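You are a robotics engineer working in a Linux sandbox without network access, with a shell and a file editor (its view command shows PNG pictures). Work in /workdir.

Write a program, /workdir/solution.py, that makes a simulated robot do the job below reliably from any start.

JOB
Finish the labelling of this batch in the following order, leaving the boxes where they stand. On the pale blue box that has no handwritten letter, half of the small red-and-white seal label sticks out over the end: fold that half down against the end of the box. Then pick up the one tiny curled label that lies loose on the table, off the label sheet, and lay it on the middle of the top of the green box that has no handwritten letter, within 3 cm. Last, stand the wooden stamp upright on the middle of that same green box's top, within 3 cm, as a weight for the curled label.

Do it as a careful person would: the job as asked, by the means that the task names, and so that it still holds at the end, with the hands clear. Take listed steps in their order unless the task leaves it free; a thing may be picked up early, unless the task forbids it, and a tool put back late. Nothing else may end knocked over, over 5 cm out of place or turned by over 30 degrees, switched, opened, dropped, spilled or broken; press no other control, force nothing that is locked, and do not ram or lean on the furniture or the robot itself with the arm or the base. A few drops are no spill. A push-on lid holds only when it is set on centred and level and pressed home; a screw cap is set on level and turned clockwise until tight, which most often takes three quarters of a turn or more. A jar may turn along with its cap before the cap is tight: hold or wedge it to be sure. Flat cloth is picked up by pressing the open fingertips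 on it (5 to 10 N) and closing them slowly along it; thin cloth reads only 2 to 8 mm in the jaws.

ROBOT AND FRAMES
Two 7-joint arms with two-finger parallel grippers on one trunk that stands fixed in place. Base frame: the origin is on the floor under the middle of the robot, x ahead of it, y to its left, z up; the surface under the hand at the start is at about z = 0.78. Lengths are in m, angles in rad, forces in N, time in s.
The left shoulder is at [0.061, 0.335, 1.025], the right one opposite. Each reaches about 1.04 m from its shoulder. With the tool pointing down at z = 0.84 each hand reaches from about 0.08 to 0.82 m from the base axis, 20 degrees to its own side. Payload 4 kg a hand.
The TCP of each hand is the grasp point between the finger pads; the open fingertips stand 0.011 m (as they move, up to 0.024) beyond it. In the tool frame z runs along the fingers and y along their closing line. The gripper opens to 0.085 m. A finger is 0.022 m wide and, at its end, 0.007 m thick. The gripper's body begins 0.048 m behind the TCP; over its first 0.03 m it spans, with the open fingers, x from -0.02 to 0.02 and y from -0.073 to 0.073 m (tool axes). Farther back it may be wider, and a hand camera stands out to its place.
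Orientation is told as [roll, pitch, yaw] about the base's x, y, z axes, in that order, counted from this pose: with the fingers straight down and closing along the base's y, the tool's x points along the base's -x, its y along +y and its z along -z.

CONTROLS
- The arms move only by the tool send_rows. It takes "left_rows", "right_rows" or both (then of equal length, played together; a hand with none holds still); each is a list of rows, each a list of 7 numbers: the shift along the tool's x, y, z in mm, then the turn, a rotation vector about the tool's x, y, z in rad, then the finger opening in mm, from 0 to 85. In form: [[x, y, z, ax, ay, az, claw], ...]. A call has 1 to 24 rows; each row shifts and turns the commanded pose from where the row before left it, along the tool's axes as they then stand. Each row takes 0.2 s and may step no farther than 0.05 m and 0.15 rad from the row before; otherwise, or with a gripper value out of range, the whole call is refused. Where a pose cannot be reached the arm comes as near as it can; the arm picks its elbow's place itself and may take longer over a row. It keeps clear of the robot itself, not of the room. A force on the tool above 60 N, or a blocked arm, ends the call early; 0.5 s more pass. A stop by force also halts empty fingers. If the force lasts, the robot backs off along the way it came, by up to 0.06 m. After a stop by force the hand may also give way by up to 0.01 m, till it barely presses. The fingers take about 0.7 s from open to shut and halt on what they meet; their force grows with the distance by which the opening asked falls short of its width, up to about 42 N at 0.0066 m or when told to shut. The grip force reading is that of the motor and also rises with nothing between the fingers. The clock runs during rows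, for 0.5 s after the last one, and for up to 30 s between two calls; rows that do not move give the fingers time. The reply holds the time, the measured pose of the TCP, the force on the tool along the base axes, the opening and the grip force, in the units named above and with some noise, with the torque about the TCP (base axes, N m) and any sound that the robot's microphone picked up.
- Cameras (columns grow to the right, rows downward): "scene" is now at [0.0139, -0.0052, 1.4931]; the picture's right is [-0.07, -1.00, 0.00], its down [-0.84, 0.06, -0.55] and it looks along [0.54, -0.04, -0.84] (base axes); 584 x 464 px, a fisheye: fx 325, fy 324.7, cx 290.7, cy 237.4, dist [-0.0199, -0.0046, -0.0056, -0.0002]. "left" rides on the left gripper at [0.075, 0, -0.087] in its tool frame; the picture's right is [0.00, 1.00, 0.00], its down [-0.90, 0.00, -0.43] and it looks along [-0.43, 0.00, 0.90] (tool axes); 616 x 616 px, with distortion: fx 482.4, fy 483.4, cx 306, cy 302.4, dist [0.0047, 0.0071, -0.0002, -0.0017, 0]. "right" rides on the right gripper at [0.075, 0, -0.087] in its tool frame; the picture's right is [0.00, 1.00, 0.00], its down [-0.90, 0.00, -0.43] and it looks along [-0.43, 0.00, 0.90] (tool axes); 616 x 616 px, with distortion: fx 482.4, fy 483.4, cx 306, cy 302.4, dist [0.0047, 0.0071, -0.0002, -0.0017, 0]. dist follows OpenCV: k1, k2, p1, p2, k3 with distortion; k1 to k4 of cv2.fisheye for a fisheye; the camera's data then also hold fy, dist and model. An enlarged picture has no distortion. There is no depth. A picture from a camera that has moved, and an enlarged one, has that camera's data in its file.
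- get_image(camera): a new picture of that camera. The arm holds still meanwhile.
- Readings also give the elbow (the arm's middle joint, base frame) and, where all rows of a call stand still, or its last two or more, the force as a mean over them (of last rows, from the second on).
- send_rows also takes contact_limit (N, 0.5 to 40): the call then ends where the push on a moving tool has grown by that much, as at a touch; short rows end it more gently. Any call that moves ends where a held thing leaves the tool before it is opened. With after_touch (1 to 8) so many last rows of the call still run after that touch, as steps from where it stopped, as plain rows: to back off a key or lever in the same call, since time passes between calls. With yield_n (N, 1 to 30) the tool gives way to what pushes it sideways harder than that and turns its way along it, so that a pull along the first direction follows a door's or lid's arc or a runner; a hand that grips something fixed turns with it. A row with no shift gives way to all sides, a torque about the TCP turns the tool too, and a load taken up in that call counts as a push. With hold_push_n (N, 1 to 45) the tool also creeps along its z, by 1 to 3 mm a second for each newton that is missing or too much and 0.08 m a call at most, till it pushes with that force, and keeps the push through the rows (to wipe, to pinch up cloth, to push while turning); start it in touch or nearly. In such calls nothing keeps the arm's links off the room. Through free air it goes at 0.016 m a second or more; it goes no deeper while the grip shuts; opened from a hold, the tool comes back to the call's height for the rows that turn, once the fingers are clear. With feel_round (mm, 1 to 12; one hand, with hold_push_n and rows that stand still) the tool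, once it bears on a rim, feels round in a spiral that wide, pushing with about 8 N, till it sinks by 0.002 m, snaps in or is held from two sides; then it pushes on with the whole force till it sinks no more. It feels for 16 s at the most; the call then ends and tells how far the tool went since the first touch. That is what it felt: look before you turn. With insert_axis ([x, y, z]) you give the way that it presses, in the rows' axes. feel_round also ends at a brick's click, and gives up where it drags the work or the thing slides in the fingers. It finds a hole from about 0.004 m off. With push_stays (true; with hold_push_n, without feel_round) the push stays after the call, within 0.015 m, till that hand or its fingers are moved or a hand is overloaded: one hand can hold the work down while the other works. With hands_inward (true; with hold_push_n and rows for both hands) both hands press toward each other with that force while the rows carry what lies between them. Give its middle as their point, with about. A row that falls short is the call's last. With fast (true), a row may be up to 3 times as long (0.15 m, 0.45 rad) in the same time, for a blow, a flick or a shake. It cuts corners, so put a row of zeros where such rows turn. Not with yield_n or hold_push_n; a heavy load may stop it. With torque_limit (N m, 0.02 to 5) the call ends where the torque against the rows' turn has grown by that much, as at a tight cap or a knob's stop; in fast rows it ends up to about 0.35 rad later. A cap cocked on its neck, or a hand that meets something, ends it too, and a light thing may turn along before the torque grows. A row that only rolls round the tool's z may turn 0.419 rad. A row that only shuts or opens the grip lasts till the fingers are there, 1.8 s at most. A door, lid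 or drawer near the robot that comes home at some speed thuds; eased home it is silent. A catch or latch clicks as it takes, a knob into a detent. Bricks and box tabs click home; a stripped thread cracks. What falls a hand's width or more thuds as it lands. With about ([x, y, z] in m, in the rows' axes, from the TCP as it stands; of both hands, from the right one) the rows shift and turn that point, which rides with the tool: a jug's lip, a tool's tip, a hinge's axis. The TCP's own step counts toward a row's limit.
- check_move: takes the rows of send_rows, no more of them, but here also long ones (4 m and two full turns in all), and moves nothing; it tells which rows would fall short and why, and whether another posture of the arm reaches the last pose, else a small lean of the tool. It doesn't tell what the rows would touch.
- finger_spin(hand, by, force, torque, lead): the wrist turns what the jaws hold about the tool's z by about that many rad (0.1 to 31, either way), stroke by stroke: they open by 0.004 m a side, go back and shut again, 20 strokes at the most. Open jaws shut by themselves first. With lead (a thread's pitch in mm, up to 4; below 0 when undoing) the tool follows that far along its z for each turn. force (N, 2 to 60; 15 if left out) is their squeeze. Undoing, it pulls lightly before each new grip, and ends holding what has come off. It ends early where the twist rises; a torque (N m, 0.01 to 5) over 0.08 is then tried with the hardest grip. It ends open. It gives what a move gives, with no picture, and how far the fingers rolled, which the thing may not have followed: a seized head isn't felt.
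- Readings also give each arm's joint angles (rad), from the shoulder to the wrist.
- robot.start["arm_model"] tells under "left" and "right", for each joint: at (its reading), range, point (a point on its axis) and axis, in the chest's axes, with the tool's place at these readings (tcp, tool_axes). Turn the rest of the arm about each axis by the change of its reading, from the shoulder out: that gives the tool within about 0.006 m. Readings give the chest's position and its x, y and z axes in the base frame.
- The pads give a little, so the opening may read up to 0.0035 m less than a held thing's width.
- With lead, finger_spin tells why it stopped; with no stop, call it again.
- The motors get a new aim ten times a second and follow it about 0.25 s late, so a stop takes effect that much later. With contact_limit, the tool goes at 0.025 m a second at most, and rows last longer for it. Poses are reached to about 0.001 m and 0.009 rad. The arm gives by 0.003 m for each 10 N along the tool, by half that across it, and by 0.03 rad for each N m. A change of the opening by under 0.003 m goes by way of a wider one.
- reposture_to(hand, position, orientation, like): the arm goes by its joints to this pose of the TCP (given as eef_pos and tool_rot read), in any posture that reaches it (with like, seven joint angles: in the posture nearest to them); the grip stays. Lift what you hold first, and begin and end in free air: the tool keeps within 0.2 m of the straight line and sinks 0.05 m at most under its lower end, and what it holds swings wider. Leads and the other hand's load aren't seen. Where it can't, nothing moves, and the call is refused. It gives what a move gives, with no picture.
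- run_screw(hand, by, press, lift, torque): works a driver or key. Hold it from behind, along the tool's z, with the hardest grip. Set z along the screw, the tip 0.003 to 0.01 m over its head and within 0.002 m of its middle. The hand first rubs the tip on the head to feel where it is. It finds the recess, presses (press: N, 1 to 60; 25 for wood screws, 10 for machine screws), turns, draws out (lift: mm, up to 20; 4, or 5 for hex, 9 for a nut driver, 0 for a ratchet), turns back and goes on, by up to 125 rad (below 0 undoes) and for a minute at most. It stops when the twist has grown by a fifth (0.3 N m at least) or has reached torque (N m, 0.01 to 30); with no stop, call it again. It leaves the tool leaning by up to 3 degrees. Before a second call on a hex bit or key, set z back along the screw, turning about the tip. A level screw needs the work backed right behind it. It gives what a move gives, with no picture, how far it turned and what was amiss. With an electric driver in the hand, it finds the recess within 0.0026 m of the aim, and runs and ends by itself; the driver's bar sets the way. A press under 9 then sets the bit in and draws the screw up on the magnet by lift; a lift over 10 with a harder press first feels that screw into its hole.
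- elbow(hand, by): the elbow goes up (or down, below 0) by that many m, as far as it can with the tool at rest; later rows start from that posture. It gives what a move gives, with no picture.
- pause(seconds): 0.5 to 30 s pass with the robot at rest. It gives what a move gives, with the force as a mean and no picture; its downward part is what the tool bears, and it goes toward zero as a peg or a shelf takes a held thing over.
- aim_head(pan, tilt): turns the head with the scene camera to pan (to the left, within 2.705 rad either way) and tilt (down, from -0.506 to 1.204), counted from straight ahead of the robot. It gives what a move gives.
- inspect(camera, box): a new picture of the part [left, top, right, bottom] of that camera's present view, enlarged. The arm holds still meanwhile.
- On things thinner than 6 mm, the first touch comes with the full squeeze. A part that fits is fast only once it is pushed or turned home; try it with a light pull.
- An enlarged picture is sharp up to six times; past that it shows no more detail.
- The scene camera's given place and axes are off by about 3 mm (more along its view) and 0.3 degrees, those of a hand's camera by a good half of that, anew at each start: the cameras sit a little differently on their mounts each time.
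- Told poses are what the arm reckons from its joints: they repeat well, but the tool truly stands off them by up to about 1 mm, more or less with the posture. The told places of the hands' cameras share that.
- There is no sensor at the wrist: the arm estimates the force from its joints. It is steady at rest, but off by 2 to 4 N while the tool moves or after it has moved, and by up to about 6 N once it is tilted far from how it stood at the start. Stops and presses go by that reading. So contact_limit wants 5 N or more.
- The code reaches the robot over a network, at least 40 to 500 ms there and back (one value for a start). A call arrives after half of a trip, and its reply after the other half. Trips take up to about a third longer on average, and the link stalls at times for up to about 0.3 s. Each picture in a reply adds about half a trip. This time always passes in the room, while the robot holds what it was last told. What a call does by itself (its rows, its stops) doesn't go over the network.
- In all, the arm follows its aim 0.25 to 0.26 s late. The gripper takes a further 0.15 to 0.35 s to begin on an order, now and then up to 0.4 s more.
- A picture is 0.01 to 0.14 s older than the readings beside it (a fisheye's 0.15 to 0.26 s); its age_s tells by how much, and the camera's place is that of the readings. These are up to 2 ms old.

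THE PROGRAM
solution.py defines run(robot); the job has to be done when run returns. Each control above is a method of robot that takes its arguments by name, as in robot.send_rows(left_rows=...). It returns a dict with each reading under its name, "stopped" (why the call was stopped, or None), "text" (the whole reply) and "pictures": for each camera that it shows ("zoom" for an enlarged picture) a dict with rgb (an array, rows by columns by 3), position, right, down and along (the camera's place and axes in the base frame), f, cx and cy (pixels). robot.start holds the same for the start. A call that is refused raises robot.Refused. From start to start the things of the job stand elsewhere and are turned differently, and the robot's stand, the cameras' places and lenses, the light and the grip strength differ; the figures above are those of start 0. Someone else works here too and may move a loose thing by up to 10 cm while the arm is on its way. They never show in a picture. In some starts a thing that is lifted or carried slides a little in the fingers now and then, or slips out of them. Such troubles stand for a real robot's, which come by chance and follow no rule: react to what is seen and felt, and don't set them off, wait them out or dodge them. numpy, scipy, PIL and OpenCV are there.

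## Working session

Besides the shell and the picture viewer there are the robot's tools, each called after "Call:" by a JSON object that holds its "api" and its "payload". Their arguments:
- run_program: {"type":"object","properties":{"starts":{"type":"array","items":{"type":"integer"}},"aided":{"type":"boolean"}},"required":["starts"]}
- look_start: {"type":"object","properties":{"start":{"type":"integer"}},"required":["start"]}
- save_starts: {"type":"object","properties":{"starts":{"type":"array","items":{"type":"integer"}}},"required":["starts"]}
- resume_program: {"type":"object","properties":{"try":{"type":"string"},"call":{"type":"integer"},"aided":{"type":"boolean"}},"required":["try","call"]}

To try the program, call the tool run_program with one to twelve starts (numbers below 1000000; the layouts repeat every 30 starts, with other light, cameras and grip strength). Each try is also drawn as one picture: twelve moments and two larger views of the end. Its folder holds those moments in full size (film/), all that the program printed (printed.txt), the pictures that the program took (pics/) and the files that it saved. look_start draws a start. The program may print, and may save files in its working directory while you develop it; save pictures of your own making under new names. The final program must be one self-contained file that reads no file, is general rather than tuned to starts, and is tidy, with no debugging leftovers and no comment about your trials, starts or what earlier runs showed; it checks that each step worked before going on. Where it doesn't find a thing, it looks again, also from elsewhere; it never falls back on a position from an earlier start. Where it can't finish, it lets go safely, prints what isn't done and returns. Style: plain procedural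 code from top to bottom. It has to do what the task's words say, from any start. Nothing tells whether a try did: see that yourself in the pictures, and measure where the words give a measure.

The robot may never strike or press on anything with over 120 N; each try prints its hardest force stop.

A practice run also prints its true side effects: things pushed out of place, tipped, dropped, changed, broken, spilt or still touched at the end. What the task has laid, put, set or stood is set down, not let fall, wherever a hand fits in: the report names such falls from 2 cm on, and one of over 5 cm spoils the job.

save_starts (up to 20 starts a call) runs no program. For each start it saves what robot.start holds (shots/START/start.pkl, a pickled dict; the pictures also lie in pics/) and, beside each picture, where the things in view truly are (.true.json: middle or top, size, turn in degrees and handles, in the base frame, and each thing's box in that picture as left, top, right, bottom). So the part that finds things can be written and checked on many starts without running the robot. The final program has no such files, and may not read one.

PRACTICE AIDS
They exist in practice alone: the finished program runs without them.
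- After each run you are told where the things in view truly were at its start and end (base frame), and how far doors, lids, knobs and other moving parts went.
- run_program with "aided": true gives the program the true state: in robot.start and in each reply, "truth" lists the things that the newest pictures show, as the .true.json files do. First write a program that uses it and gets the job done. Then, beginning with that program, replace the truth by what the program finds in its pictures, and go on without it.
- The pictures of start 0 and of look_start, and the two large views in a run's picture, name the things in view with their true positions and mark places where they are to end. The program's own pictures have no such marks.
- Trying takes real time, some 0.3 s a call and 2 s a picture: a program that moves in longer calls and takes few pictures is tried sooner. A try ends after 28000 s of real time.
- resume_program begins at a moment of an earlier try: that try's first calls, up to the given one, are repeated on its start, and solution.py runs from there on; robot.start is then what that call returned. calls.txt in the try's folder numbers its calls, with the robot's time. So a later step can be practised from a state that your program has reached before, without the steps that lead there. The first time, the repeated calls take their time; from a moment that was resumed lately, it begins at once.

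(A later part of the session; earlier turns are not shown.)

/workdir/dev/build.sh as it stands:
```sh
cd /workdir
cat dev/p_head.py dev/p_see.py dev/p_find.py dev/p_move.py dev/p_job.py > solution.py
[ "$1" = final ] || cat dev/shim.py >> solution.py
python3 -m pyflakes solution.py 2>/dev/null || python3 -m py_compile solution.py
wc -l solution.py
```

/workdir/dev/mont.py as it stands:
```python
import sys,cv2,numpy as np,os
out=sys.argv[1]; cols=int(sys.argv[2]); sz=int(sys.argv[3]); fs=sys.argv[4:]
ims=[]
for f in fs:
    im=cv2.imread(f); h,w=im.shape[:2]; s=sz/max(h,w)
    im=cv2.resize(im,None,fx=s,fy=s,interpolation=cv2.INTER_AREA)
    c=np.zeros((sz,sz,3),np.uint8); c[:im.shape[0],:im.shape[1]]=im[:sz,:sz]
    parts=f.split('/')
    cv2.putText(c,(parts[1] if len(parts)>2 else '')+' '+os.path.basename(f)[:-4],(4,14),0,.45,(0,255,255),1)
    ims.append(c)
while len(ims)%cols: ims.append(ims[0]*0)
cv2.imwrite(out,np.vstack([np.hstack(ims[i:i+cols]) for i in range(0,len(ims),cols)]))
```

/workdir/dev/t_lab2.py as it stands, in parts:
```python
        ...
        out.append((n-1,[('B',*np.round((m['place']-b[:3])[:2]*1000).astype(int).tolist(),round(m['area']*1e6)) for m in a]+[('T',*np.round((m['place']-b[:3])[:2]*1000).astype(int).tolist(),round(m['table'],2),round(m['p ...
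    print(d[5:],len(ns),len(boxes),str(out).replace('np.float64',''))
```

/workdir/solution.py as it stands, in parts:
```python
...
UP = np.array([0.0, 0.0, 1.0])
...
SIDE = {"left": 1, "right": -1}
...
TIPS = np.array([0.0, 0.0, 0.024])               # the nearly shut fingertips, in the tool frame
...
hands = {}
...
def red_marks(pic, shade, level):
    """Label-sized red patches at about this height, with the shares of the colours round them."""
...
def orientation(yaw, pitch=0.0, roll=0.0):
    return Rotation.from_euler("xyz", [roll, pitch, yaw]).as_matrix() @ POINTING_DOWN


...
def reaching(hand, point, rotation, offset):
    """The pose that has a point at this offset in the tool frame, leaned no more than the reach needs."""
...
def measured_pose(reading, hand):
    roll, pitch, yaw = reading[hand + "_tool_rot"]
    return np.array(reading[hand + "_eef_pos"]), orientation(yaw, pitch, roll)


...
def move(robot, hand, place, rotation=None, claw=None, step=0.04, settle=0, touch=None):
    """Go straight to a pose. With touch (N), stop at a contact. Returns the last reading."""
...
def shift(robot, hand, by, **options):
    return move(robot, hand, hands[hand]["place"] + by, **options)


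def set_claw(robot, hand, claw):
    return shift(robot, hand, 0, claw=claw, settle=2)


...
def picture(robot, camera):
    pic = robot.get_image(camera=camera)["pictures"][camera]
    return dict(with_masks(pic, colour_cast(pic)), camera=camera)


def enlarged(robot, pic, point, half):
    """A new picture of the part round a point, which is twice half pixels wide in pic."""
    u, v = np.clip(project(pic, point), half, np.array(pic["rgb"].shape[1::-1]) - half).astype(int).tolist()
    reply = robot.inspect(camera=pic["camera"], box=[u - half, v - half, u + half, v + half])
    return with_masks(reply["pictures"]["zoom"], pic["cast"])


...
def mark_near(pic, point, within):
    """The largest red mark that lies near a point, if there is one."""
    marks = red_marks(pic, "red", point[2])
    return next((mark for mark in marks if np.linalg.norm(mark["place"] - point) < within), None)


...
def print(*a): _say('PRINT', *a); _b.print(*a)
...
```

Call:
{"api": "run_program", "payload": {"starts": [3,5,6,7]}}

```text
start 3: the program ran to its end; ended at 136 s after 87 calls; force stops 0; side effects: label stray is still touched; picture: runs/016_start3/film.png
truly, at the start (base frame, m): seal end of the loosely sealed speaker box middle [0.707, -0.221, 0.907], turned to 22.0 degrees (shut 0.0, open 90.0); curled stray label middle [0.638, 0.178, 0.78], turned 115.0 degrees; face of the half-sealed charger box top [0.616, 0.08, 0.816], turned 2.0 degrees; rubber stamp middle [0.502, 0.075, 0.819], turned -90.0 degrees; rear flap of the half-sealed charger box middle [0.613, 0.154, 0.796], turned to 0.0 degrees (shut 0.0, open 70.0); half-sealed charger box middle [0.616, 0.08, 0.798], turned 2.0 degrees; seal label middle [0.705, -0.221, 0.899], turned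 95.0 degrees; curled stray label end middle [0.644, 0.181, 0.784], turned to -64.0 degrees (shut 0.0, open 90.0); flap of the half-sealed charger box middle [0.619, 0.006, 0.797], turned to 0.0 degrees (shut 0.0, open 70.0); seal label middle [0.707, -0.132, 0.899], turned 94.0 degrees; flap of the loosely sealed speaker box middle [0.707, -0.222, 0.874], turned to -0.0 degrees (shut 0.0, open 70.0); seal end of the sealed speaker box marked f middle [0.711, -0.132, 0.903], turned to 90.0 degrees (shut 0.0, open 90.0); seal label middle [0.621, 0.004, 0.785], turned 2.0 degrees; flap of the sealed speaker box marked f middle [0.708, -0.131, 0.874], turned to -0.0 degrees (shut 0.0, open 70.0); seal label middle [0.707, -0.219, 0.837], turned 96.0 degrees; seal label middle [0.698, -0.008, 0.82], turned -83.0 degrees
truly, at the end (base frame, m): curled stray label middle [0.444, 0.583, 1.042], turned 51.0 degrees; face of the half-sealed charger box top [0.616, 0.08, 0.816], turned 2.0 degrees; rubber stamp middle [0.502, 0.075, 0.819], turned -90.0 degrees; curled stray label end middle [0.447, 0.58, 1.038], turned to -89.9 degrees (shut 0.0, open 90.0); flap of the loosely sealed speaker box middle [0.707, -0.222, 0.874], turned to -0.0 degrees (shut 0.0, open 70.0)
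truly, parts that move: seal end of the loosely sealed speaker box turns from 0 (shut) to 90 (open) degrees: 22 at the start, 22 to 22 on the way, 22 at the end; rear flap of the half-sealed charger box turns from 0 (shut) to 70 (open) degrees: 0 at the start, 0 to 0 on the way, 0 at the end; curled stray label end turns from 0 (shut) to 90 (open) degrees: -64 at the start, -94.9 to -64 on the way, -89.9 at the end; flap of the half-sealed charger box turns from 0 (shut) to 70 (open) degrees: 0 at the start, 0 to 0 on the way, 0 at the end; flap of the loosely sealed speaker box turns from 0 (shut) to 70 (open) degrees: -0 at the start, -0 to -0 on the way, -0 at the end; seal end of the sealed speaker box marked f turns from 0 (shut) to 90 (open) degrees: 90 at the start, 90 to 90 on the way, 90 at the end; flap of the sealed speaker box marked f turns from 0 (shut) to 70 (open) degrees: -0 at the start, -0 to -0 on the way, -0 at the end; flap of the sealed speaker box marked e turns from 0 (shut) to 70 (open) degrees: 0 at the start, 0 to 0 on the way, 0 at the end
T DROP at 0.13 moving False
T DROP at 0.09 moving False
T the curled label was not found

start 5: the program ran to its end; ended at 107 s after 87 calls; force stops 0; side effects: curled stray label was let fall 3 cm into its place; picture: runs/016_start5/film.png
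truly, at the start (base frame, m): seal end of the loosely sealed speaker box middle [0.807, -0.321, 0.907], turned to 22.0 degrees (shut 0.0, open 90.0); curled stray label middle [0.738, 0.078, 0.78], turned 115.0 degrees; face of the half-sealed charger box top [0.716, -0.02, 0.816], turned 2.0 degrees; rubber stamp middle [0.501, -0.324, 0.819], turned -90.0 degrees; half-sealed charger box middle [0.716, -0.02, 0.798], turned 2.0 degrees; curled stray label end middle [0.744, 0.081, 0.784], turned to -64.0 degrees (shut 0.0, open 90.0); flap of the half-sealed charger box middle [0.719, -0.094, 0.797], turned to 0.0 degrees (shut 0.0, open 70.0); seal label middle [0.721, -0.096, 0.785], turned 2.0 degrees; seal label middle [0.798, -0.108, 0.82], turned -83.0 degrees; flap of the sealed charger box marked c middle [0.802, -0.122, 0.832], turned to 0.0 degrees (shut 0.0, open 70.0); seal end of the sealed charger box marked b middle [0.801, -0.119, 0.816], turned to 90.3 degrees (shut 0.0, open 90.0); seal label middle [0.796, -0.119, 0.811], turned 97.0 degrees; label sheet middle [0.806, 0.125, 0.78], turned -83.0 degrees; flap of the sealed charger box marked b middle [0.798, -0.119, 0.799], turned to 0.0 degrees (shut 0.0, open 70.0); seal label middle [0.807, -0.232, 0.899], turned 94.0 degrees; seal end of the sealed speaker box marked f middle [0.811, -0.232, 0.903], turned to 90.0 degrees (shut 0.0, open 90.0)
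truly, at the end (base frame, m): curled stray label middle [0.751, 0.063, 0.784], turned -87.0 degrees; face of the half-sealed charger box top [0.716, -0.02, 0.816], turned 2.0 degrees; rubber stamp middle [0.501, -0.324, 0.819], turned -90.0 degrees; flap of the loosely sealed speaker box middle [0.807, -0.322, 0.874], turned to -0.0 degrees (shut 0.0, open 70.0)
truly, parts that move: seal end of the loosely sealed speaker box turns from 0 (shut) to 90 (open) degrees: 22 at the start, 22 to 22 on the way, 22 at the end; curled stray label end turns from 0 (shut) to 90 (open) degrees: -64 at the start, -97.8 to -64 on the way, -97.8 at the end; flap of the half-sealed charger box turns from 0 (shut) to 70 (open) degrees: 0 at the start, 0 to 0 on the way, 0 at the end; flap of the sealed charger box marked c turns from 0 (shut) to 70 (open) degrees: 0 at the start, 0 to 0 on the way, 0 at the end; seal end of the sealed charger box marked b turns from 0 (shut) to 90 (open) degrees: 90.3 at the start, 90.3 to 90.3 on the way, 90.3 at the end; flap of the sealed charger box marked b turns from 0 (shut) to 70 (open) degrees: 0 at the start, 0 to 0 on the way, 0 at the end; seal end of the sealed speaker box marked f turns from 0 (shut) to 90 (open) degrees: 90 at the start, 90 to 90 on the way, 90 at the end; flap of the loosely sealed speaker box turns from 0 (shut) to 70 (open) degrees: -0 at the start, -0 to -0 on the way, -0 at the end
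T DROP at 0.23 moving False
T there is no room for the fingers round the label
T there is no room for the fingers round the label

start 6: the program ran to its end; ended at 126 s after 88 calls; force stops 0; side effects: label stray is still touched; picture: runs/016_start6/film.png
truly, at the start (base frame, m): seal end of the loosely sealed speaker box middle [0.807, -0.321, 0.907], turned to 22.0 degrees (shut 0.0, open 90.0); curled stray label middle [0.738, 0.078, 0.78], turned 115.0 degrees; face of the half-sealed charger box top [0.716, -0.02, 0.816], turned 2.0 degrees; rubber stamp middle [0.462, -0.06, 0.819], turned -90.0 degrees; rear flap of the half-sealed charger box middle [0.713, 0.054, 0.796], turned to 0.0 degrees (shut 0.0, open 70.0); half-sealed charger box middle [0.716, -0.02, 0.798], turned 2.0 degrees; curled stray label end middle [0.744, 0.081, 0.784], turned to -64.0 degrees (shut 0.0, open 90.0); seal label middle [0.805, -0.321, 0.899], turned 95.0 degrees; seal label middle [0.807, -0.232, 0.899], turned 94.0 degrees; flap of the loosely sealed speaker box middle [0.807, -0.322, 0.874], turned to -0.0 degrees (shut 0.0, open 70.0); flap of the sealed speaker box marked f middle [0.808, -0.231, 0.874], turned to -0.0 degrees (shut 0.0, open 70.0); label sheet middle [0.806, 0.125, 0.78], turned -83.0 degrees; seal label middle [0.807, -0.319, 0.837], turned 96.0 degrees
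truly, at the end (base frame, m): curled stray label middle [0.511, 0.53, 1.041], turned -129.0 degrees; face of the half-sealed charger box top [0.716, -0.02, 0.816], turned 2.0 degrees; rubber stamp middle [0.462, -0.06, 0.819], turned -90.0 degrees; curled stray label end middle [0.508, 0.533, 1.037], turned to -98.6 degrees (shut 0.0, open 90.0); flap of the loosely sealed speaker box middle [0.807, -0.322, 0.874], turned to -0.0 degrees (shut 0.0, open 70.0)
truly, parts that move: seal end of the loosely sealed speaker box turns from 0 (shut) to 90 (open) degrees: 22 at the start, 22 to 22 on the way, 22 at the end; rear flap of the half-sealed charger box turns from 0 (shut) to 70 (open) degrees: 0 at the start, 0 to 0 on the way, 0 at the end; curled stray label end turns from 0 (shut) to 90 (open) degrees: -64 at the start, -111.3 to -64 on the way, -98.6 at the end; flap of the loosely sealed speaker box turns from 0 (shut) to 70 (open) degrees: -0 at the start, -0 to -0 on the way, -0 at the end; flap of the sealed speaker box marked f turns from 0 (shut) to 70 (open) degrees: -0 at the start, -0 to -0 on the way, -0 at the end; flap of the sealed charger box marked c turns from 0 (shut) to 70 (open) degrees: 0 at the start, 0 to 0 on the way, 0 at the end; seal end of the sealed charger box marked b turns from 0 (shut) to 90 (open) degrees: 90.3 at the start, 90.3 to 90.3 on the way, 90.3 at the end; flap of the sealed charger box marked b turns from 0 (shut) to 70 (open) degrees: 0 at the start, 0 to 0 on the way, 0 at the end
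T DROP at 0.21 moving False
T DROP at 0.20 moving True
T the curled label was not found

start 7: the program ran to its end; ended at 93 s after 43 calls; force stops 0; side effects: label stray was dropped, not set down; curled stray label was let fall 5 cm into its place; picture: runs/016_start7/film.png
truly, at the start (base frame, m): seal end of the loosely sealed speaker box middle [0.657, -0.321, 0.907], turned to 22.0 degrees (shut 0.0, open 90.0); curled stray label middle [0.588, 0.079, 0.78], turned 115.0 degrees; face of the half-sealed charger box top [0.566, -0.02, 0.816], turned 2.0 degrees; rubber stamp middle [0.335, -0.109, 0.819], turned -90.0 degrees; seal label middle [0.655, -0.321, 0.899], turned 95.0 degrees; flap of the loosely sealed speaker box middle [0.657, -0.322, 0.874], turned to -0.0 degrees (shut 0.0, open 70.0); rear flap of the half-sealed charger box middle [0.563, 0.054, 0.796], turned to 0.0 degrees (shut 0.0, open 70.0); seal label middle [0.657, -0.318, 0.837], turned 96.0 degrees; half-sealed charger box middle [0.566, -0.02, 0.798], turned 2.0 degrees; flap of the sealed speaker box marked f middle [0.658, -0.231, 0.874], turned to -0.0 degrees (shut 0.0, open 70.0); curled stray label end middle [0.594, 0.081, 0.784], turned to -64.0 degrees (shut 0.0, open 90.0); flap of the sealed speaker box marked e middle [0.658, -0.316, 0.812], turned to 0.0 degrees (shut 0.0, open 70.0); loosely sealed speaker box middle [0.722, -0.316, 0.872], turned -85.0 degrees; pocket speaker middle [0.728, -0.316, 0.867], turned -85.0 degrees; label sheet middle [0.656, 0.125, 0.78], turned -83.0 degrees; flap of the sealed speaker box marked d middle [0.659, -0.23, 0.812], turned to 0.0 degrees (shut 0.0, open 70.0)
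truly, at the end (base frame, m): curled stray label middle [0.591, 0.063, 0.78], turned 91.0 degrees; face of the half-sealed charger box top [0.566, -0.02, 0.816], turned 2.0 degrees; rubber stamp middle [0.335, -0.109, 0.819], turned -90.0 degrees; flap of the loosely sealed speaker box middle [0.657, -0.322, 0.874], turned to -0.0 degrees (shut 0.0, open 70.0); flap of the sealed speaker box marked e middle [0.658, -0.316, 0.812], turned to 0.0 degrees (shut 0.0, open 70.0); loosely sealed speaker box middle [0.722, -0.316, 0.872], turned -85.0 degrees; flap of the sealed speaker box marked f middle [0.658, -0.231, 0.874], turned to -0.0 degrees (shut 0.0, open 70.0); sealed speaker box marked e middle [0.723, -0.31, 0.811], turned -84.0 degrees; flap of the sealed speaker box marked d middle [0.659, -0.23, 0.812], turned to 0.0 degrees (shut 0.0, open 70.0)
truly, parts that move: seal end of the loosely sealed speaker box turns from 0 (shut) to 90 (open) degrees: 22 at the start, 22 to 22 on the way, 22 at the end; flap of the loosely sealed speaker box turns from 0 (shut) to 70 (open) degrees: -0 at the start, -0 to -0 on the way, -0 at the end; rear flap of the half-sealed charger box turns from 0 (shut) to 70 (open) degrees: 0 at the start, 0 to 0 on the way, 0 at the end; flap of the sealed speaker box marked f turns from 0 (shut) to 70 (open) degrees: -0 at the start, -0 to -0 on the way, -0 at the end; curled stray label end turns from 0 (shut) to 90 (open) degrees: -64 at the start, -100.3 to -64 on the way, -100.3 at the end; flap of the sealed speaker box marked e turns from 0 (shut) to 70 (open) degrees: 0 at the start, 0 to 0 on the way, 0 at the end; flap of the sealed speaker box marked d turns from 0 (shut) to 70 (open) degrees: 0 at the start, 0 to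 0 on the way, 0 at the end; flap of the sealed charger box marked c turns from 0 (shut) to 70 (open) degrees: 0 at the start, 0 to 0 on the way, 0 at the end
T DROP at 0.19 moving False
T there is no room for the fingers round the label
T there is no room for the fingers round the label
```

```bash
cd /workdir && for s in 3 6; do echo == $s; grep -E 'PRINT|measure_label|plan_pinch|pinch_label<|set_claw|stopped' runs/016_start$s/log.txt | grep -vE 'get_image|inspect|travel<' | sed -E 's/ J \[[^]]*\]//; s/np.float64//; s/array//g' | cut -c1-150; ls runs/016_start$s/pics | grep png | tr '\n' ' '; echo; done
```

```text
== 3
   = measure_label (([0.6423, 0.1793, 0.78  , 0.4331, 1.2271]), (0.9131597717546363))
   = plan_pinch (([0.6423, 0.1793, 0.78  ]), ([0.    , 0.    , 1.8539]))
21 33.5 move<pinch_label<pinch_label l [0.6425, 0.179, 0.8159] [-0.002, -0.001, 1.854] F [0.2, 1.4, 1.1] w 0.0286 
22 36.2 move<shift<pinch_label l [0.6422, 0.1792, 0.8039] [-0.002, -0.001, 1.854] F [-0.8, 2.9, 2.9] w 0.0286 stopped in row 10 (left hand): the force
24 39.3 move<shift<set_claw l [0.6423, 0.179, 0.8051] [-0.003, -0.001, 1.854] F [-1.3, 1.5, 1.6] w 0.0003 
25 41.1 move<pinch_label<carry_label l [0.6427, 0.1791, 0.8551] [-0.002, -0.001, 1.854] F [-0.3, -0.4, -1.7] w 0.0003 
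26 42.0 move<pinch_label<carry_label l [0.6389, 0.1669, 0.8543] [-0.003, -0.001, 1.854] F [0.1, 0.5, 0.4] w 0.0003 
27 44.0 move<shift<set_claw l [0.6386, 0.1663, 0.8541] [-0.003, -0.001, 1.854] F [0.0, 0.6, 0.5] w 0.0139 
PRINT T DROP at 0.13 moving False
   = measure_label (([0.6439, 0.1681, 0.78  , 3.3798, 1.7377]), (0.9063794531897266))
   = plan_pinch (([0.6424, 0.174 , 0.78  ]), ([0.   , 0.   , 1.659]))
42 68.3 move<pinch_label<pinch_label l [0.6423, 0.1737, 0.8154] [-0.002, 0.002, 1.655] F [0.9, 0.4, 1.8] w 0.0279 
43 71.0 move<shift<pinch_label l [0.6424, 0.1741, 0.804] [-0.002, 0.002, 1.655] F [0.5, 1.6, 1.5] w 0.0279 stopped in row 10 (left hand): the force on
45 74.1 move<shift<set_claw l [0.6425, 0.1737, 0.805] [-0.002, 0.002, 1.655] F [1.0, 1.6, 0.4] w 0.0003 
46 75.8 move<pinch_label<carry_label l [0.6422, 0.1743, 0.8545] [-0.001, 0.002, 1.656] F [-0.3, 1.4, 0.3] w 0.0003 
47 76.8 move<pinch_label<carry_label l [0.6397, 0.1705, 0.8546] [-0.002, 0.002, 1.655] F [0.4, 2.0, 1.0] w 0.0003 
48 78.3 move<shift<set_claw l [0.6398, 0.1708, 0.8547] [-0.002, 0.002, 1.655] F [0.5, 2.0, 0.9] w 0.0139 
PRINT T DROP at 0.09 moving False
PRINT T the curled label was not found
000_left.png 000_right.png 000_scene.png 007_scene.png 008_zoom.png 009_zoom.png 013_left.png 015_left.png 016_zoom.png 023_left.png 024_zoom.png 040_left.png 042_left.png 043_zoom.png 050_left.png 051_zoom.png 066_left.png 068_left.png 071_left.png 076_left.png 081_scene.png 082_zoom.png 083_zoom.png 084_zoom.png 085_zoom.png 086_zoom.png 087_zoom.png 091_left.png 094_left.png 100_right.png 104_right.png 
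== 6
   = measure_label (([0.7414, 0.0807, 0.78  , 0.438 , 1.1924]), (0.889739535657818))
   = plan_pinch (([0.7402, 0.0835, 0.78  ]), ([0.    , 0.    , 2.0088]))
21 32.8 move<pinch_label<pinch_label l [0.7387, 0.0843, 0.8163] [-0.049, 0.052, 2.007] F [1.8, -0.1, 2.6] w 0.0276 
22 35.4 move<shift<pinch_label l [0.7383, 0.0844, 0.8049] [-0.047, 0.052, 2.007] F [1.0, 0.7, 2.6] w 0.028 stopped in row 10 (left hand): the force on
24 38.1 move<shift<set_claw l [0.7384, 0.0845, 0.8062] [-0.049, 0.054, 2.007] F [1.5, 0.2, 1.6] w 0.0004 
25 39.7 move<pinch_label<carry_label l [0.7384, 0.0839, 0.8545] [-0.059, 0.06, 2.007] F [-0.2, 0.1, 0.3] w 0.0004 
26 40.7 move<pinch_label<carry_label l [0.7337, 0.0602, 0.8542] [-0.072, 0.075, 2.006] F [0.0, 0.8, 0.7] w 0.0004 
27 42.2 move<shift<set_claw l [0.7337, 0.0604, 0.8543] [-0.07, 0.077, 2.007] F [0.5, 0.7, 0.2] w 0.014 
PRINT T DROP at 0.21 moving False
   = measure_label (([0.7461, 0.0705, 0.78  , 5.9655, 1.7845]), (0.8519571989706082))
   = plan_pinch (([0.747 , 0.0734, 0.78  ]), ([0.    , 0.    , 1.5531]))
42 65.4 move<pinch_label<pinch_label l [0.7447, 0.0744, 0.8159] [-0.096, 0.038, 1.552] F [0.6, -1.0, 2.4] w 0.028 
43 67.8 move<shift<pinch_label l [0.7447, 0.0746, 0.8057] [-0.096, 0.037, 1.552] F [-0.8, -0.5, 2.0] w 0.028 stopped in row 9 (left hand): the force o
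45 70.6 move<shift<set_claw l [0.7448, 0.0747, 0.8066] [-0.098, 0.039, 1.552] F [0.4, 0.0, 0.2] w 0.0004 
46 72.2 move<pinch_label<carry_label l [0.7443, 0.075, 0.8545] [-0.108, 0.038, 1.552] F [1.6, -1.2, 0.5] w 0.0004 
47 73.3 move<pinch_label<carry_label l [0.7479, 0.1155, 0.8543] [-0.089, 0.03, 1.552] F [-0.5, -1.0, 0.8] w 0.0004 
48 75.2 pinch_label<carry_label<lay_label l [0.728, 0.0378, 0.8541] [-0.091, 0.028, 1.55] F [1.1, 1.0, 0.0] w 0.014 
PRINT T DROP at 0.20 moving True
PRINT T the curled label was not found
000_left.png 000_right.png 000_scene.png 007_scene.png 008_zoom.png 009_zoom.png 013_left.png 015_left.png 016_zoom.png 022_left.png 023_zoom.png 039_left.png 041_left.png 042_zoom.png 048_left.png 049_zoom.png 064_left.png 066_left.png 069_left.png 070_zoom.png 075_left.png 080_scene.png 081_zoom.png 082_zoom.png 083_zoom.png 084_zoom.png 085_zoom.png 086_zoom.png 090_left.png 093_left.png 099_right.png 103_right.png 
```

```bash
cd /workdir && d=runs/016_start3/pics; e=runs/016_start6/pics; python3 dev/mont.py v/a.png 3 530 $d/043_zoom.png $d/066_left.png $d/091_left.png $e/042_zoom.png $e/064_left.png $e/090_left.png
```

```text
(no output)
```

View /workdir/v/a.png

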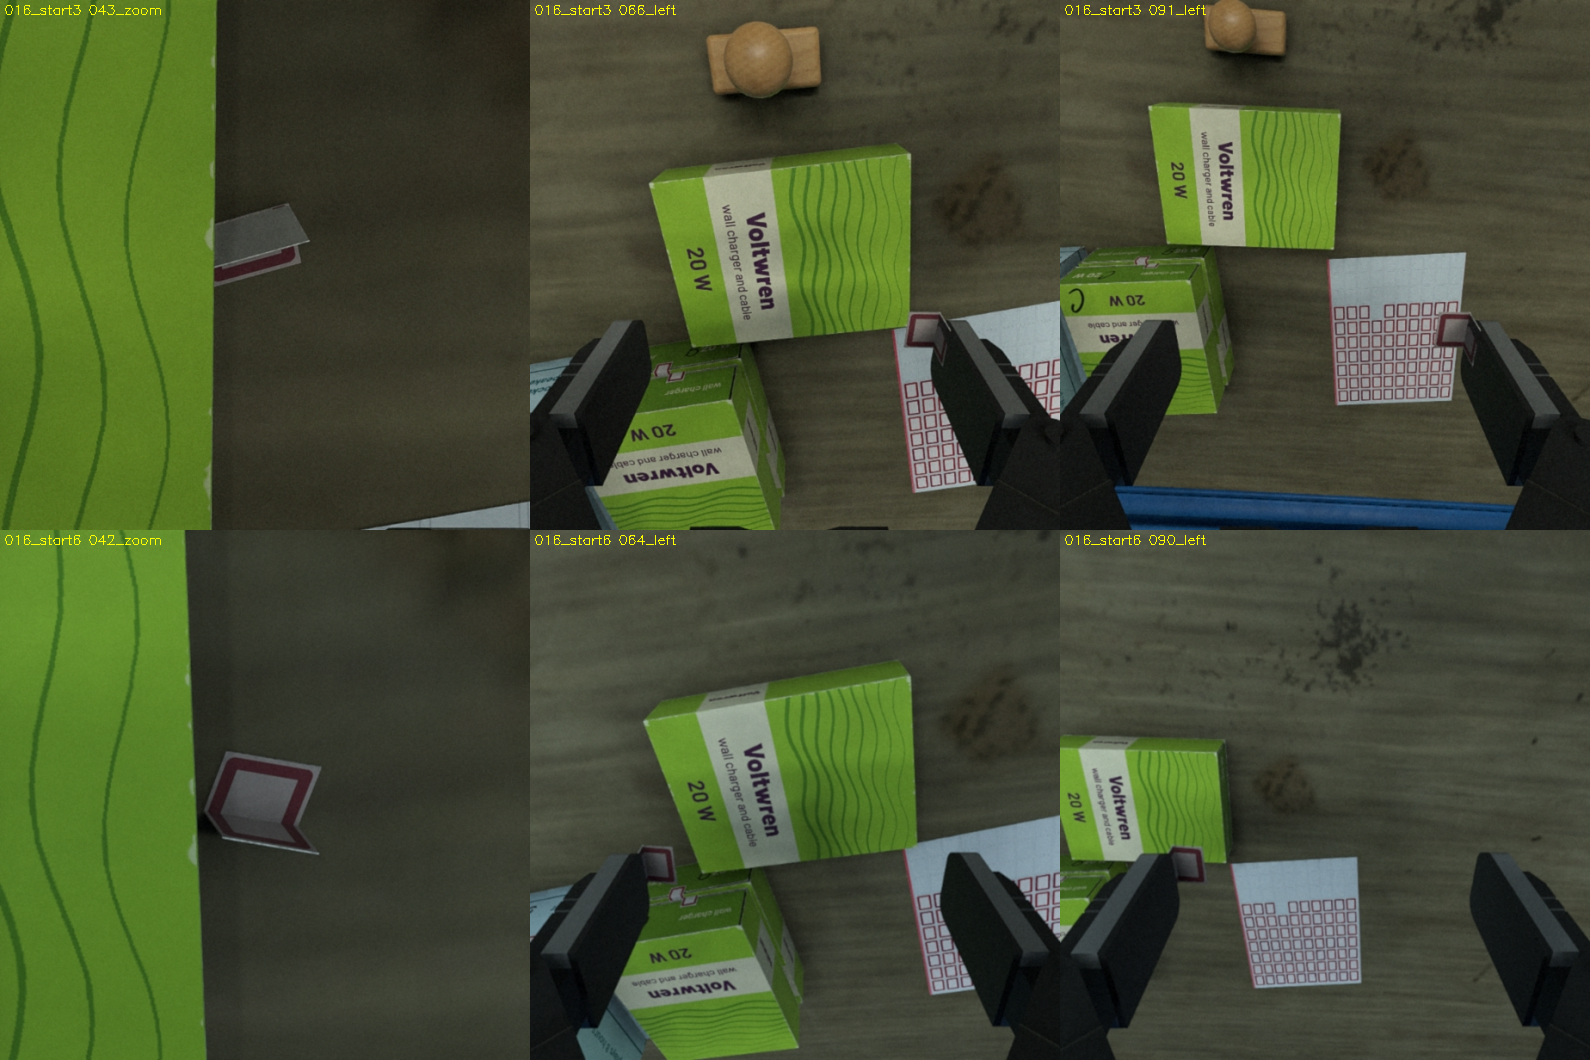

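```bash
cd /workdir && grep -E 'follow_pile' runs/016_start3/log.txt | head -4; cat > dev/wipe.py <<'E'

def _run(robot):
    for hand in SIDE:
        place, rotation = measured_pose(robot.start, hand)
        hands[hand] = {"place": place, "rotation": rotation, "claw": 0 if hand == 'left' else 85, "holding": False}
    hand = 'left'; top = np.array([0.616, 0.081, 0.8155]); upright = orientation(1.656); height = 0.001
    def check():
        move(robot, hand, *reaching(hand, top + 0.06 * UP, upright, TIPS), step=0.015)
        pic = picture(robot, hand)
        tips = hands[hand]['place'] + hands[hand]['rotation'] @ TIPS
        z = enlarged(robot, pic, tips - 0.02 * UP, 120)
        print([(np.round(m['place'] - tips, 4), round(m['area'] * 1e6)) for m in red_marks(z, 'red', tips[2])])
        return mark_near(z, tips, 0.015)
    move(robot, hand, *reaching(hand, top + 0.015 * UP, upright, TIPS), step=0.02)
    move(robot, hand, *reaching(hand, top + (height + 0.002) * UP, upright, TIPS), step=0.004, settle=1, touch=5)
    set_claw(robot, hand, 6)
    shift(robot, hand, 0.002 * UP, claw=24, settle=2)
    for push in (0.001, 0.002, 0.004):
        if not check(): break
        move(robot, hand, *reaching(hand, top + 0.012 * UP, upright, TIPS), claw=4, step=0.015, settle=2)
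        shift(robot, hand, -0.018 * UP, step=0.002, touch=5)
        shift(robot, hand, -push * UP, settle=1)
        enlarged(robot, picture(robot, hand), top, 70)
        set_claw(robot, hand, 16)
        enlarged(robot, picture(robot, hand), top, 70)
        shift(robot, hand, 0.006 * UP, step=0.002)
        set_claw(robot, hand, 24)
    else:
        check()
E
sh dev/build.sh; cat dev/wipe.py >> solution.py
```

```text
   = follow_pile [0.617  0.084  0.8155 4.7513]
   = follow_pile [ 0.774  -0.0086  0.851   3.235 ]
   = follow_pile [0.6163 0.081  0.8155 4.7423]
   = follow_pile [0.6161 0.0808 0.8155 4.745 ]
997 solution.py
```

Call:
{"api": "resume_program", "payload": {"try": "016_start3", "call": 46}}

```text
start 3: the program ran to its end; ended at 99 s after 20 calls; force stops 0; side effects: none; picture: runs/017_start3/film.png
truly, at the start (base frame, m): seal end of the loosely sealed speaker box middle [0.707, -0.221, 0.907], turned to 22.0 degrees (shut 0.0, open 90.0); curled stray label middle [0.638, 0.178, 0.78], turned 115.0 degrees; face of the half-sealed charger box top [0.616, 0.08, 0.816], turned 2.0 degrees; rubber stamp middle [0.502, 0.075, 0.819], turned -90.0 degrees; rear flap of the half-sealed charger box middle [0.613, 0.154, 0.796], turned to 0.0 degrees (shut 0.0, open 70.0); half-sealed charger box middle [0.616, 0.08, 0.798], turned 2.0 degrees; seal label middle [0.705, -0.221, 0.899], turned 95.0 degrees; curled stray label end middle [0.644, 0.181, 0.784], turned to -64.0 degrees (shut 0.0, open 90.0); flap of the half-sealed charger box middle [0.619, 0.006, 0.797], turned to 0.0 degrees (shut 0.0, open 70.0); seal label middle [0.707, -0.132, 0.899], turned 94.0 degrees; flap of the loosely sealed speaker box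 middle [0.707, -0.222, 0.874], turned to -0.0 degrees (shut 0.0, open 70.0); seal end of the sealed speaker box marked f middle [0.711, -0.132, 0.903], turned to 90.0 degrees (shut 0.0, open 90.0); seal label middle [0.621, 0.004, 0.785], turned 2.0 degrees; flap of the sealed speaker box marked f middle [0.708, -0.131, 0.874], turned to -0.0 degrees (shut 0.0, open 70.0); seal label middle [0.707, -0.219, 0.837], turned 96.0 degrees; seal label middle [0.698, -0.008, 0.82], turned -83.0 degrees
truly, at the end (base frame, m): curled stray label middle [0.612, 0.075, 0.819], turned 93.0 degrees; face of the half-sealed charger box top [0.615, 0.08, 0.816], turned 2.0 degrees; rubber stamp middle [0.502, 0.075, 0.819], turned -90.0 degrees; curled stray label end middle [0.619, 0.076, 0.816], turned to -57.4 degrees (shut 0.0, open 90.0); half-sealed charger box middle [0.616, 0.08, 0.798], turned 2.0 degrees; flap of the half-sealed charger box middle [0.618, 0.006, 0.797], turned to 0.0 degrees (shut 0.0, open 70.0); seal label middle [0.62, 0.004, 0.785], turned 2.0 degrees; seal label middle [0.698, -0.008, 0.82], turned -83.0 degrees; flap of the sealed charger box marked c middle [0.702, -0.022, 0.832], turned to 0.0 degrees (shut 0.0, open 70.0); flap of the sealed charger box marked b middle [0.698, -0.019, 0.799], turned to 0.0 degrees (shut 0.0, open 70.0); sealed charger box marked c middle [0.775, -0.013, 0.833], turned -84.0 degrees; end of the label in the tenth column of the first  middle [0.757, 0.171, 0.781], turned to -0.0 degrees (shut 0.0, open 90.0); sealed charger box marked b middle [0.772, -0.01, 0.798], turned 97.0 degrees; label sheet middle [0.706, 0.225, 0.78], turned -83.0 degrees; end of the label in the ninth column of the first  middle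 [0.756, 0.184, 0.781], turned to -0.0 degrees (shut 0.0, open 90.0); label in the tenth column of the first row middle [0.766, 0.172, 0.781], turned -83.0 degrees
truly, parts that move: seal end of the loosely sealed speaker box turns from 0 (shut) to 90 (open) degrees: 22 at the start, 22 to 22 on the way, 22 at the end; rear flap of the half-sealed charger box turns from 0 (shut) to 70 (open) degrees: 0 at the start, 0 to 0 on the way, 0 at the end; curled stray label end turns from 0 (shut) to 90 (open) degrees: -64 at the start, -94.9 to -57.4 on the way, -57.4 at the end; flap of the half-sealed charger box turns from 0 (shut) to 70 (open) degrees: 0 at the start, 0 to 0 on the way, 0 at the end; flap of the loosely sealed speaker box turns from 0 (shut) to 70 (open) degrees: -0 at the start, -0 to -0 on the way, -0 at the end; seal end of the sealed speaker box marked f turns from 0 (shut) to 90 (open) degrees: 90 at the start, 90 to 90 on the way, 90 at the end; flap of the sealed speaker box marked f turns from 0 (shut) to 70 (open) degrees: -0 at the start, -0 to -0 on the way, -0 at the end; flap of the sealed speaker box marked e turns from 0 (shut) to 70 (open) degrees: 0 at the start, 0 to 0 on the way, 0 at the end
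[(array([-0.0045, -0.0084,  0.    ]), 19)]
[(array([ 0.0027, -0.0294,  0.    ]), 18)]
```

```bash
cd /workdir && sed -E 's/ J \[[^]]*\]//' runs/017_start3/log.txt | cut -c1-140; python3 dev/mont.py v/a.png 4 400 $(ls runs/017_start3/pics/*.png | tail -8)
```

```text
1 77.6 move<_run<run l [0.6163, 0.0803, 0.8543] [-0.002, 0.0, 1.655] F [1.5, 2.5, 0.9] w 0.0003 
2 79.3 move<_run<run l [0.6166, 0.0802, 0.8418] [-0.002, 0.002, 1.655] F [0.7, 1.2, 2.0] w 0.0003 
3 81.2 move<shift<set_claw l [0.6166, 0.0802, 0.842] [-0.002, 0.002, 1.655] F [1.0, 1.1, 2.1] w 0.0051 
4 82.5 move<shift<_run l [0.6163, 0.0802, 0.8445] [-0.002, 0.001, 1.656] F [0.5, 0.9, 0.2] w 0.0241 
5 84.0 move<check<_run l [0.6163, 0.0802, 0.8998] [-0.002, 0.001, 1.656] F [1.1, 0.7, 0.7] w 0.0241 
6 None get_image picture<check<_run {'camera': 'left'}
7 None inspect enlarged<check<_run {'camera': 'left', 'box': [186, 220, 426, 460]}
PRINT [(array([-0.0045, -0.0084,  0.    ]), 19)]
8 86.7 move<_run<run l [0.6164, 0.0805, 0.8507] [-0.002, 0.001, 1.656] F [1.5, -0.2, 1.5] w 0.0041 
9 89.1 move<shift<_run l [0.6169, 0.0806, 0.8408] [-0.002, 0.002, 1.654] F [1.4, 1.6, 3.2] w 0.0041 stopped in row 8 (left hand): the force 
10 90.2 move<shift<_run l [0.6169, 0.0806, 0.8408] [-0.002, 0.002, 1.654] F [1.1, 2.1, 5.1] w 0.0041 
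11 None get_image picture<_run<run {'camera': 'left'}
12 None inspect enlarged<_run<run {'camera': 'left', 'box': [237, 303, 377, 443]}
13 92.7 move<shift<set_claw l [0.6171, 0.0807, 0.8401] [-0.002, 0.002, 1.654] F [1.5, 2.6, 3.3] w 0.016 
14 None get_image picture<_run<run {'camera': 'left'}
15 None inspect enlarged<_run<run {'camera': 'left', 'box': [237, 304, 377, 444]}
16 95.0 move<shift<_run l [0.6164, 0.0805, 0.8456] [-0.002, 0.002, 1.654] F [0.8, 1.1, 0.9] w 0.016 
17 96.8 move<shift<set_claw l [0.6165, 0.0805, 0.8456] [-0.002, 0.002, 1.654] F [0.3, 1.0, 1.2] w 0.0241 
18 98.3 move<check<_run l [0.6163, 0.0806, 0.9] [-0.003, 0.003, 1.654] F [1.7, 1.0, -0.1] w 0.0241 
19 None get_image picture<check<_run {'camera': 'left'}
20 None inspect enlarged<check<_run {'camera': 'left', 'box': [187, 220, 427, 460]}
PRINT [(array([ 0.0027, -0.0294,  0.    ]), 18)]
```

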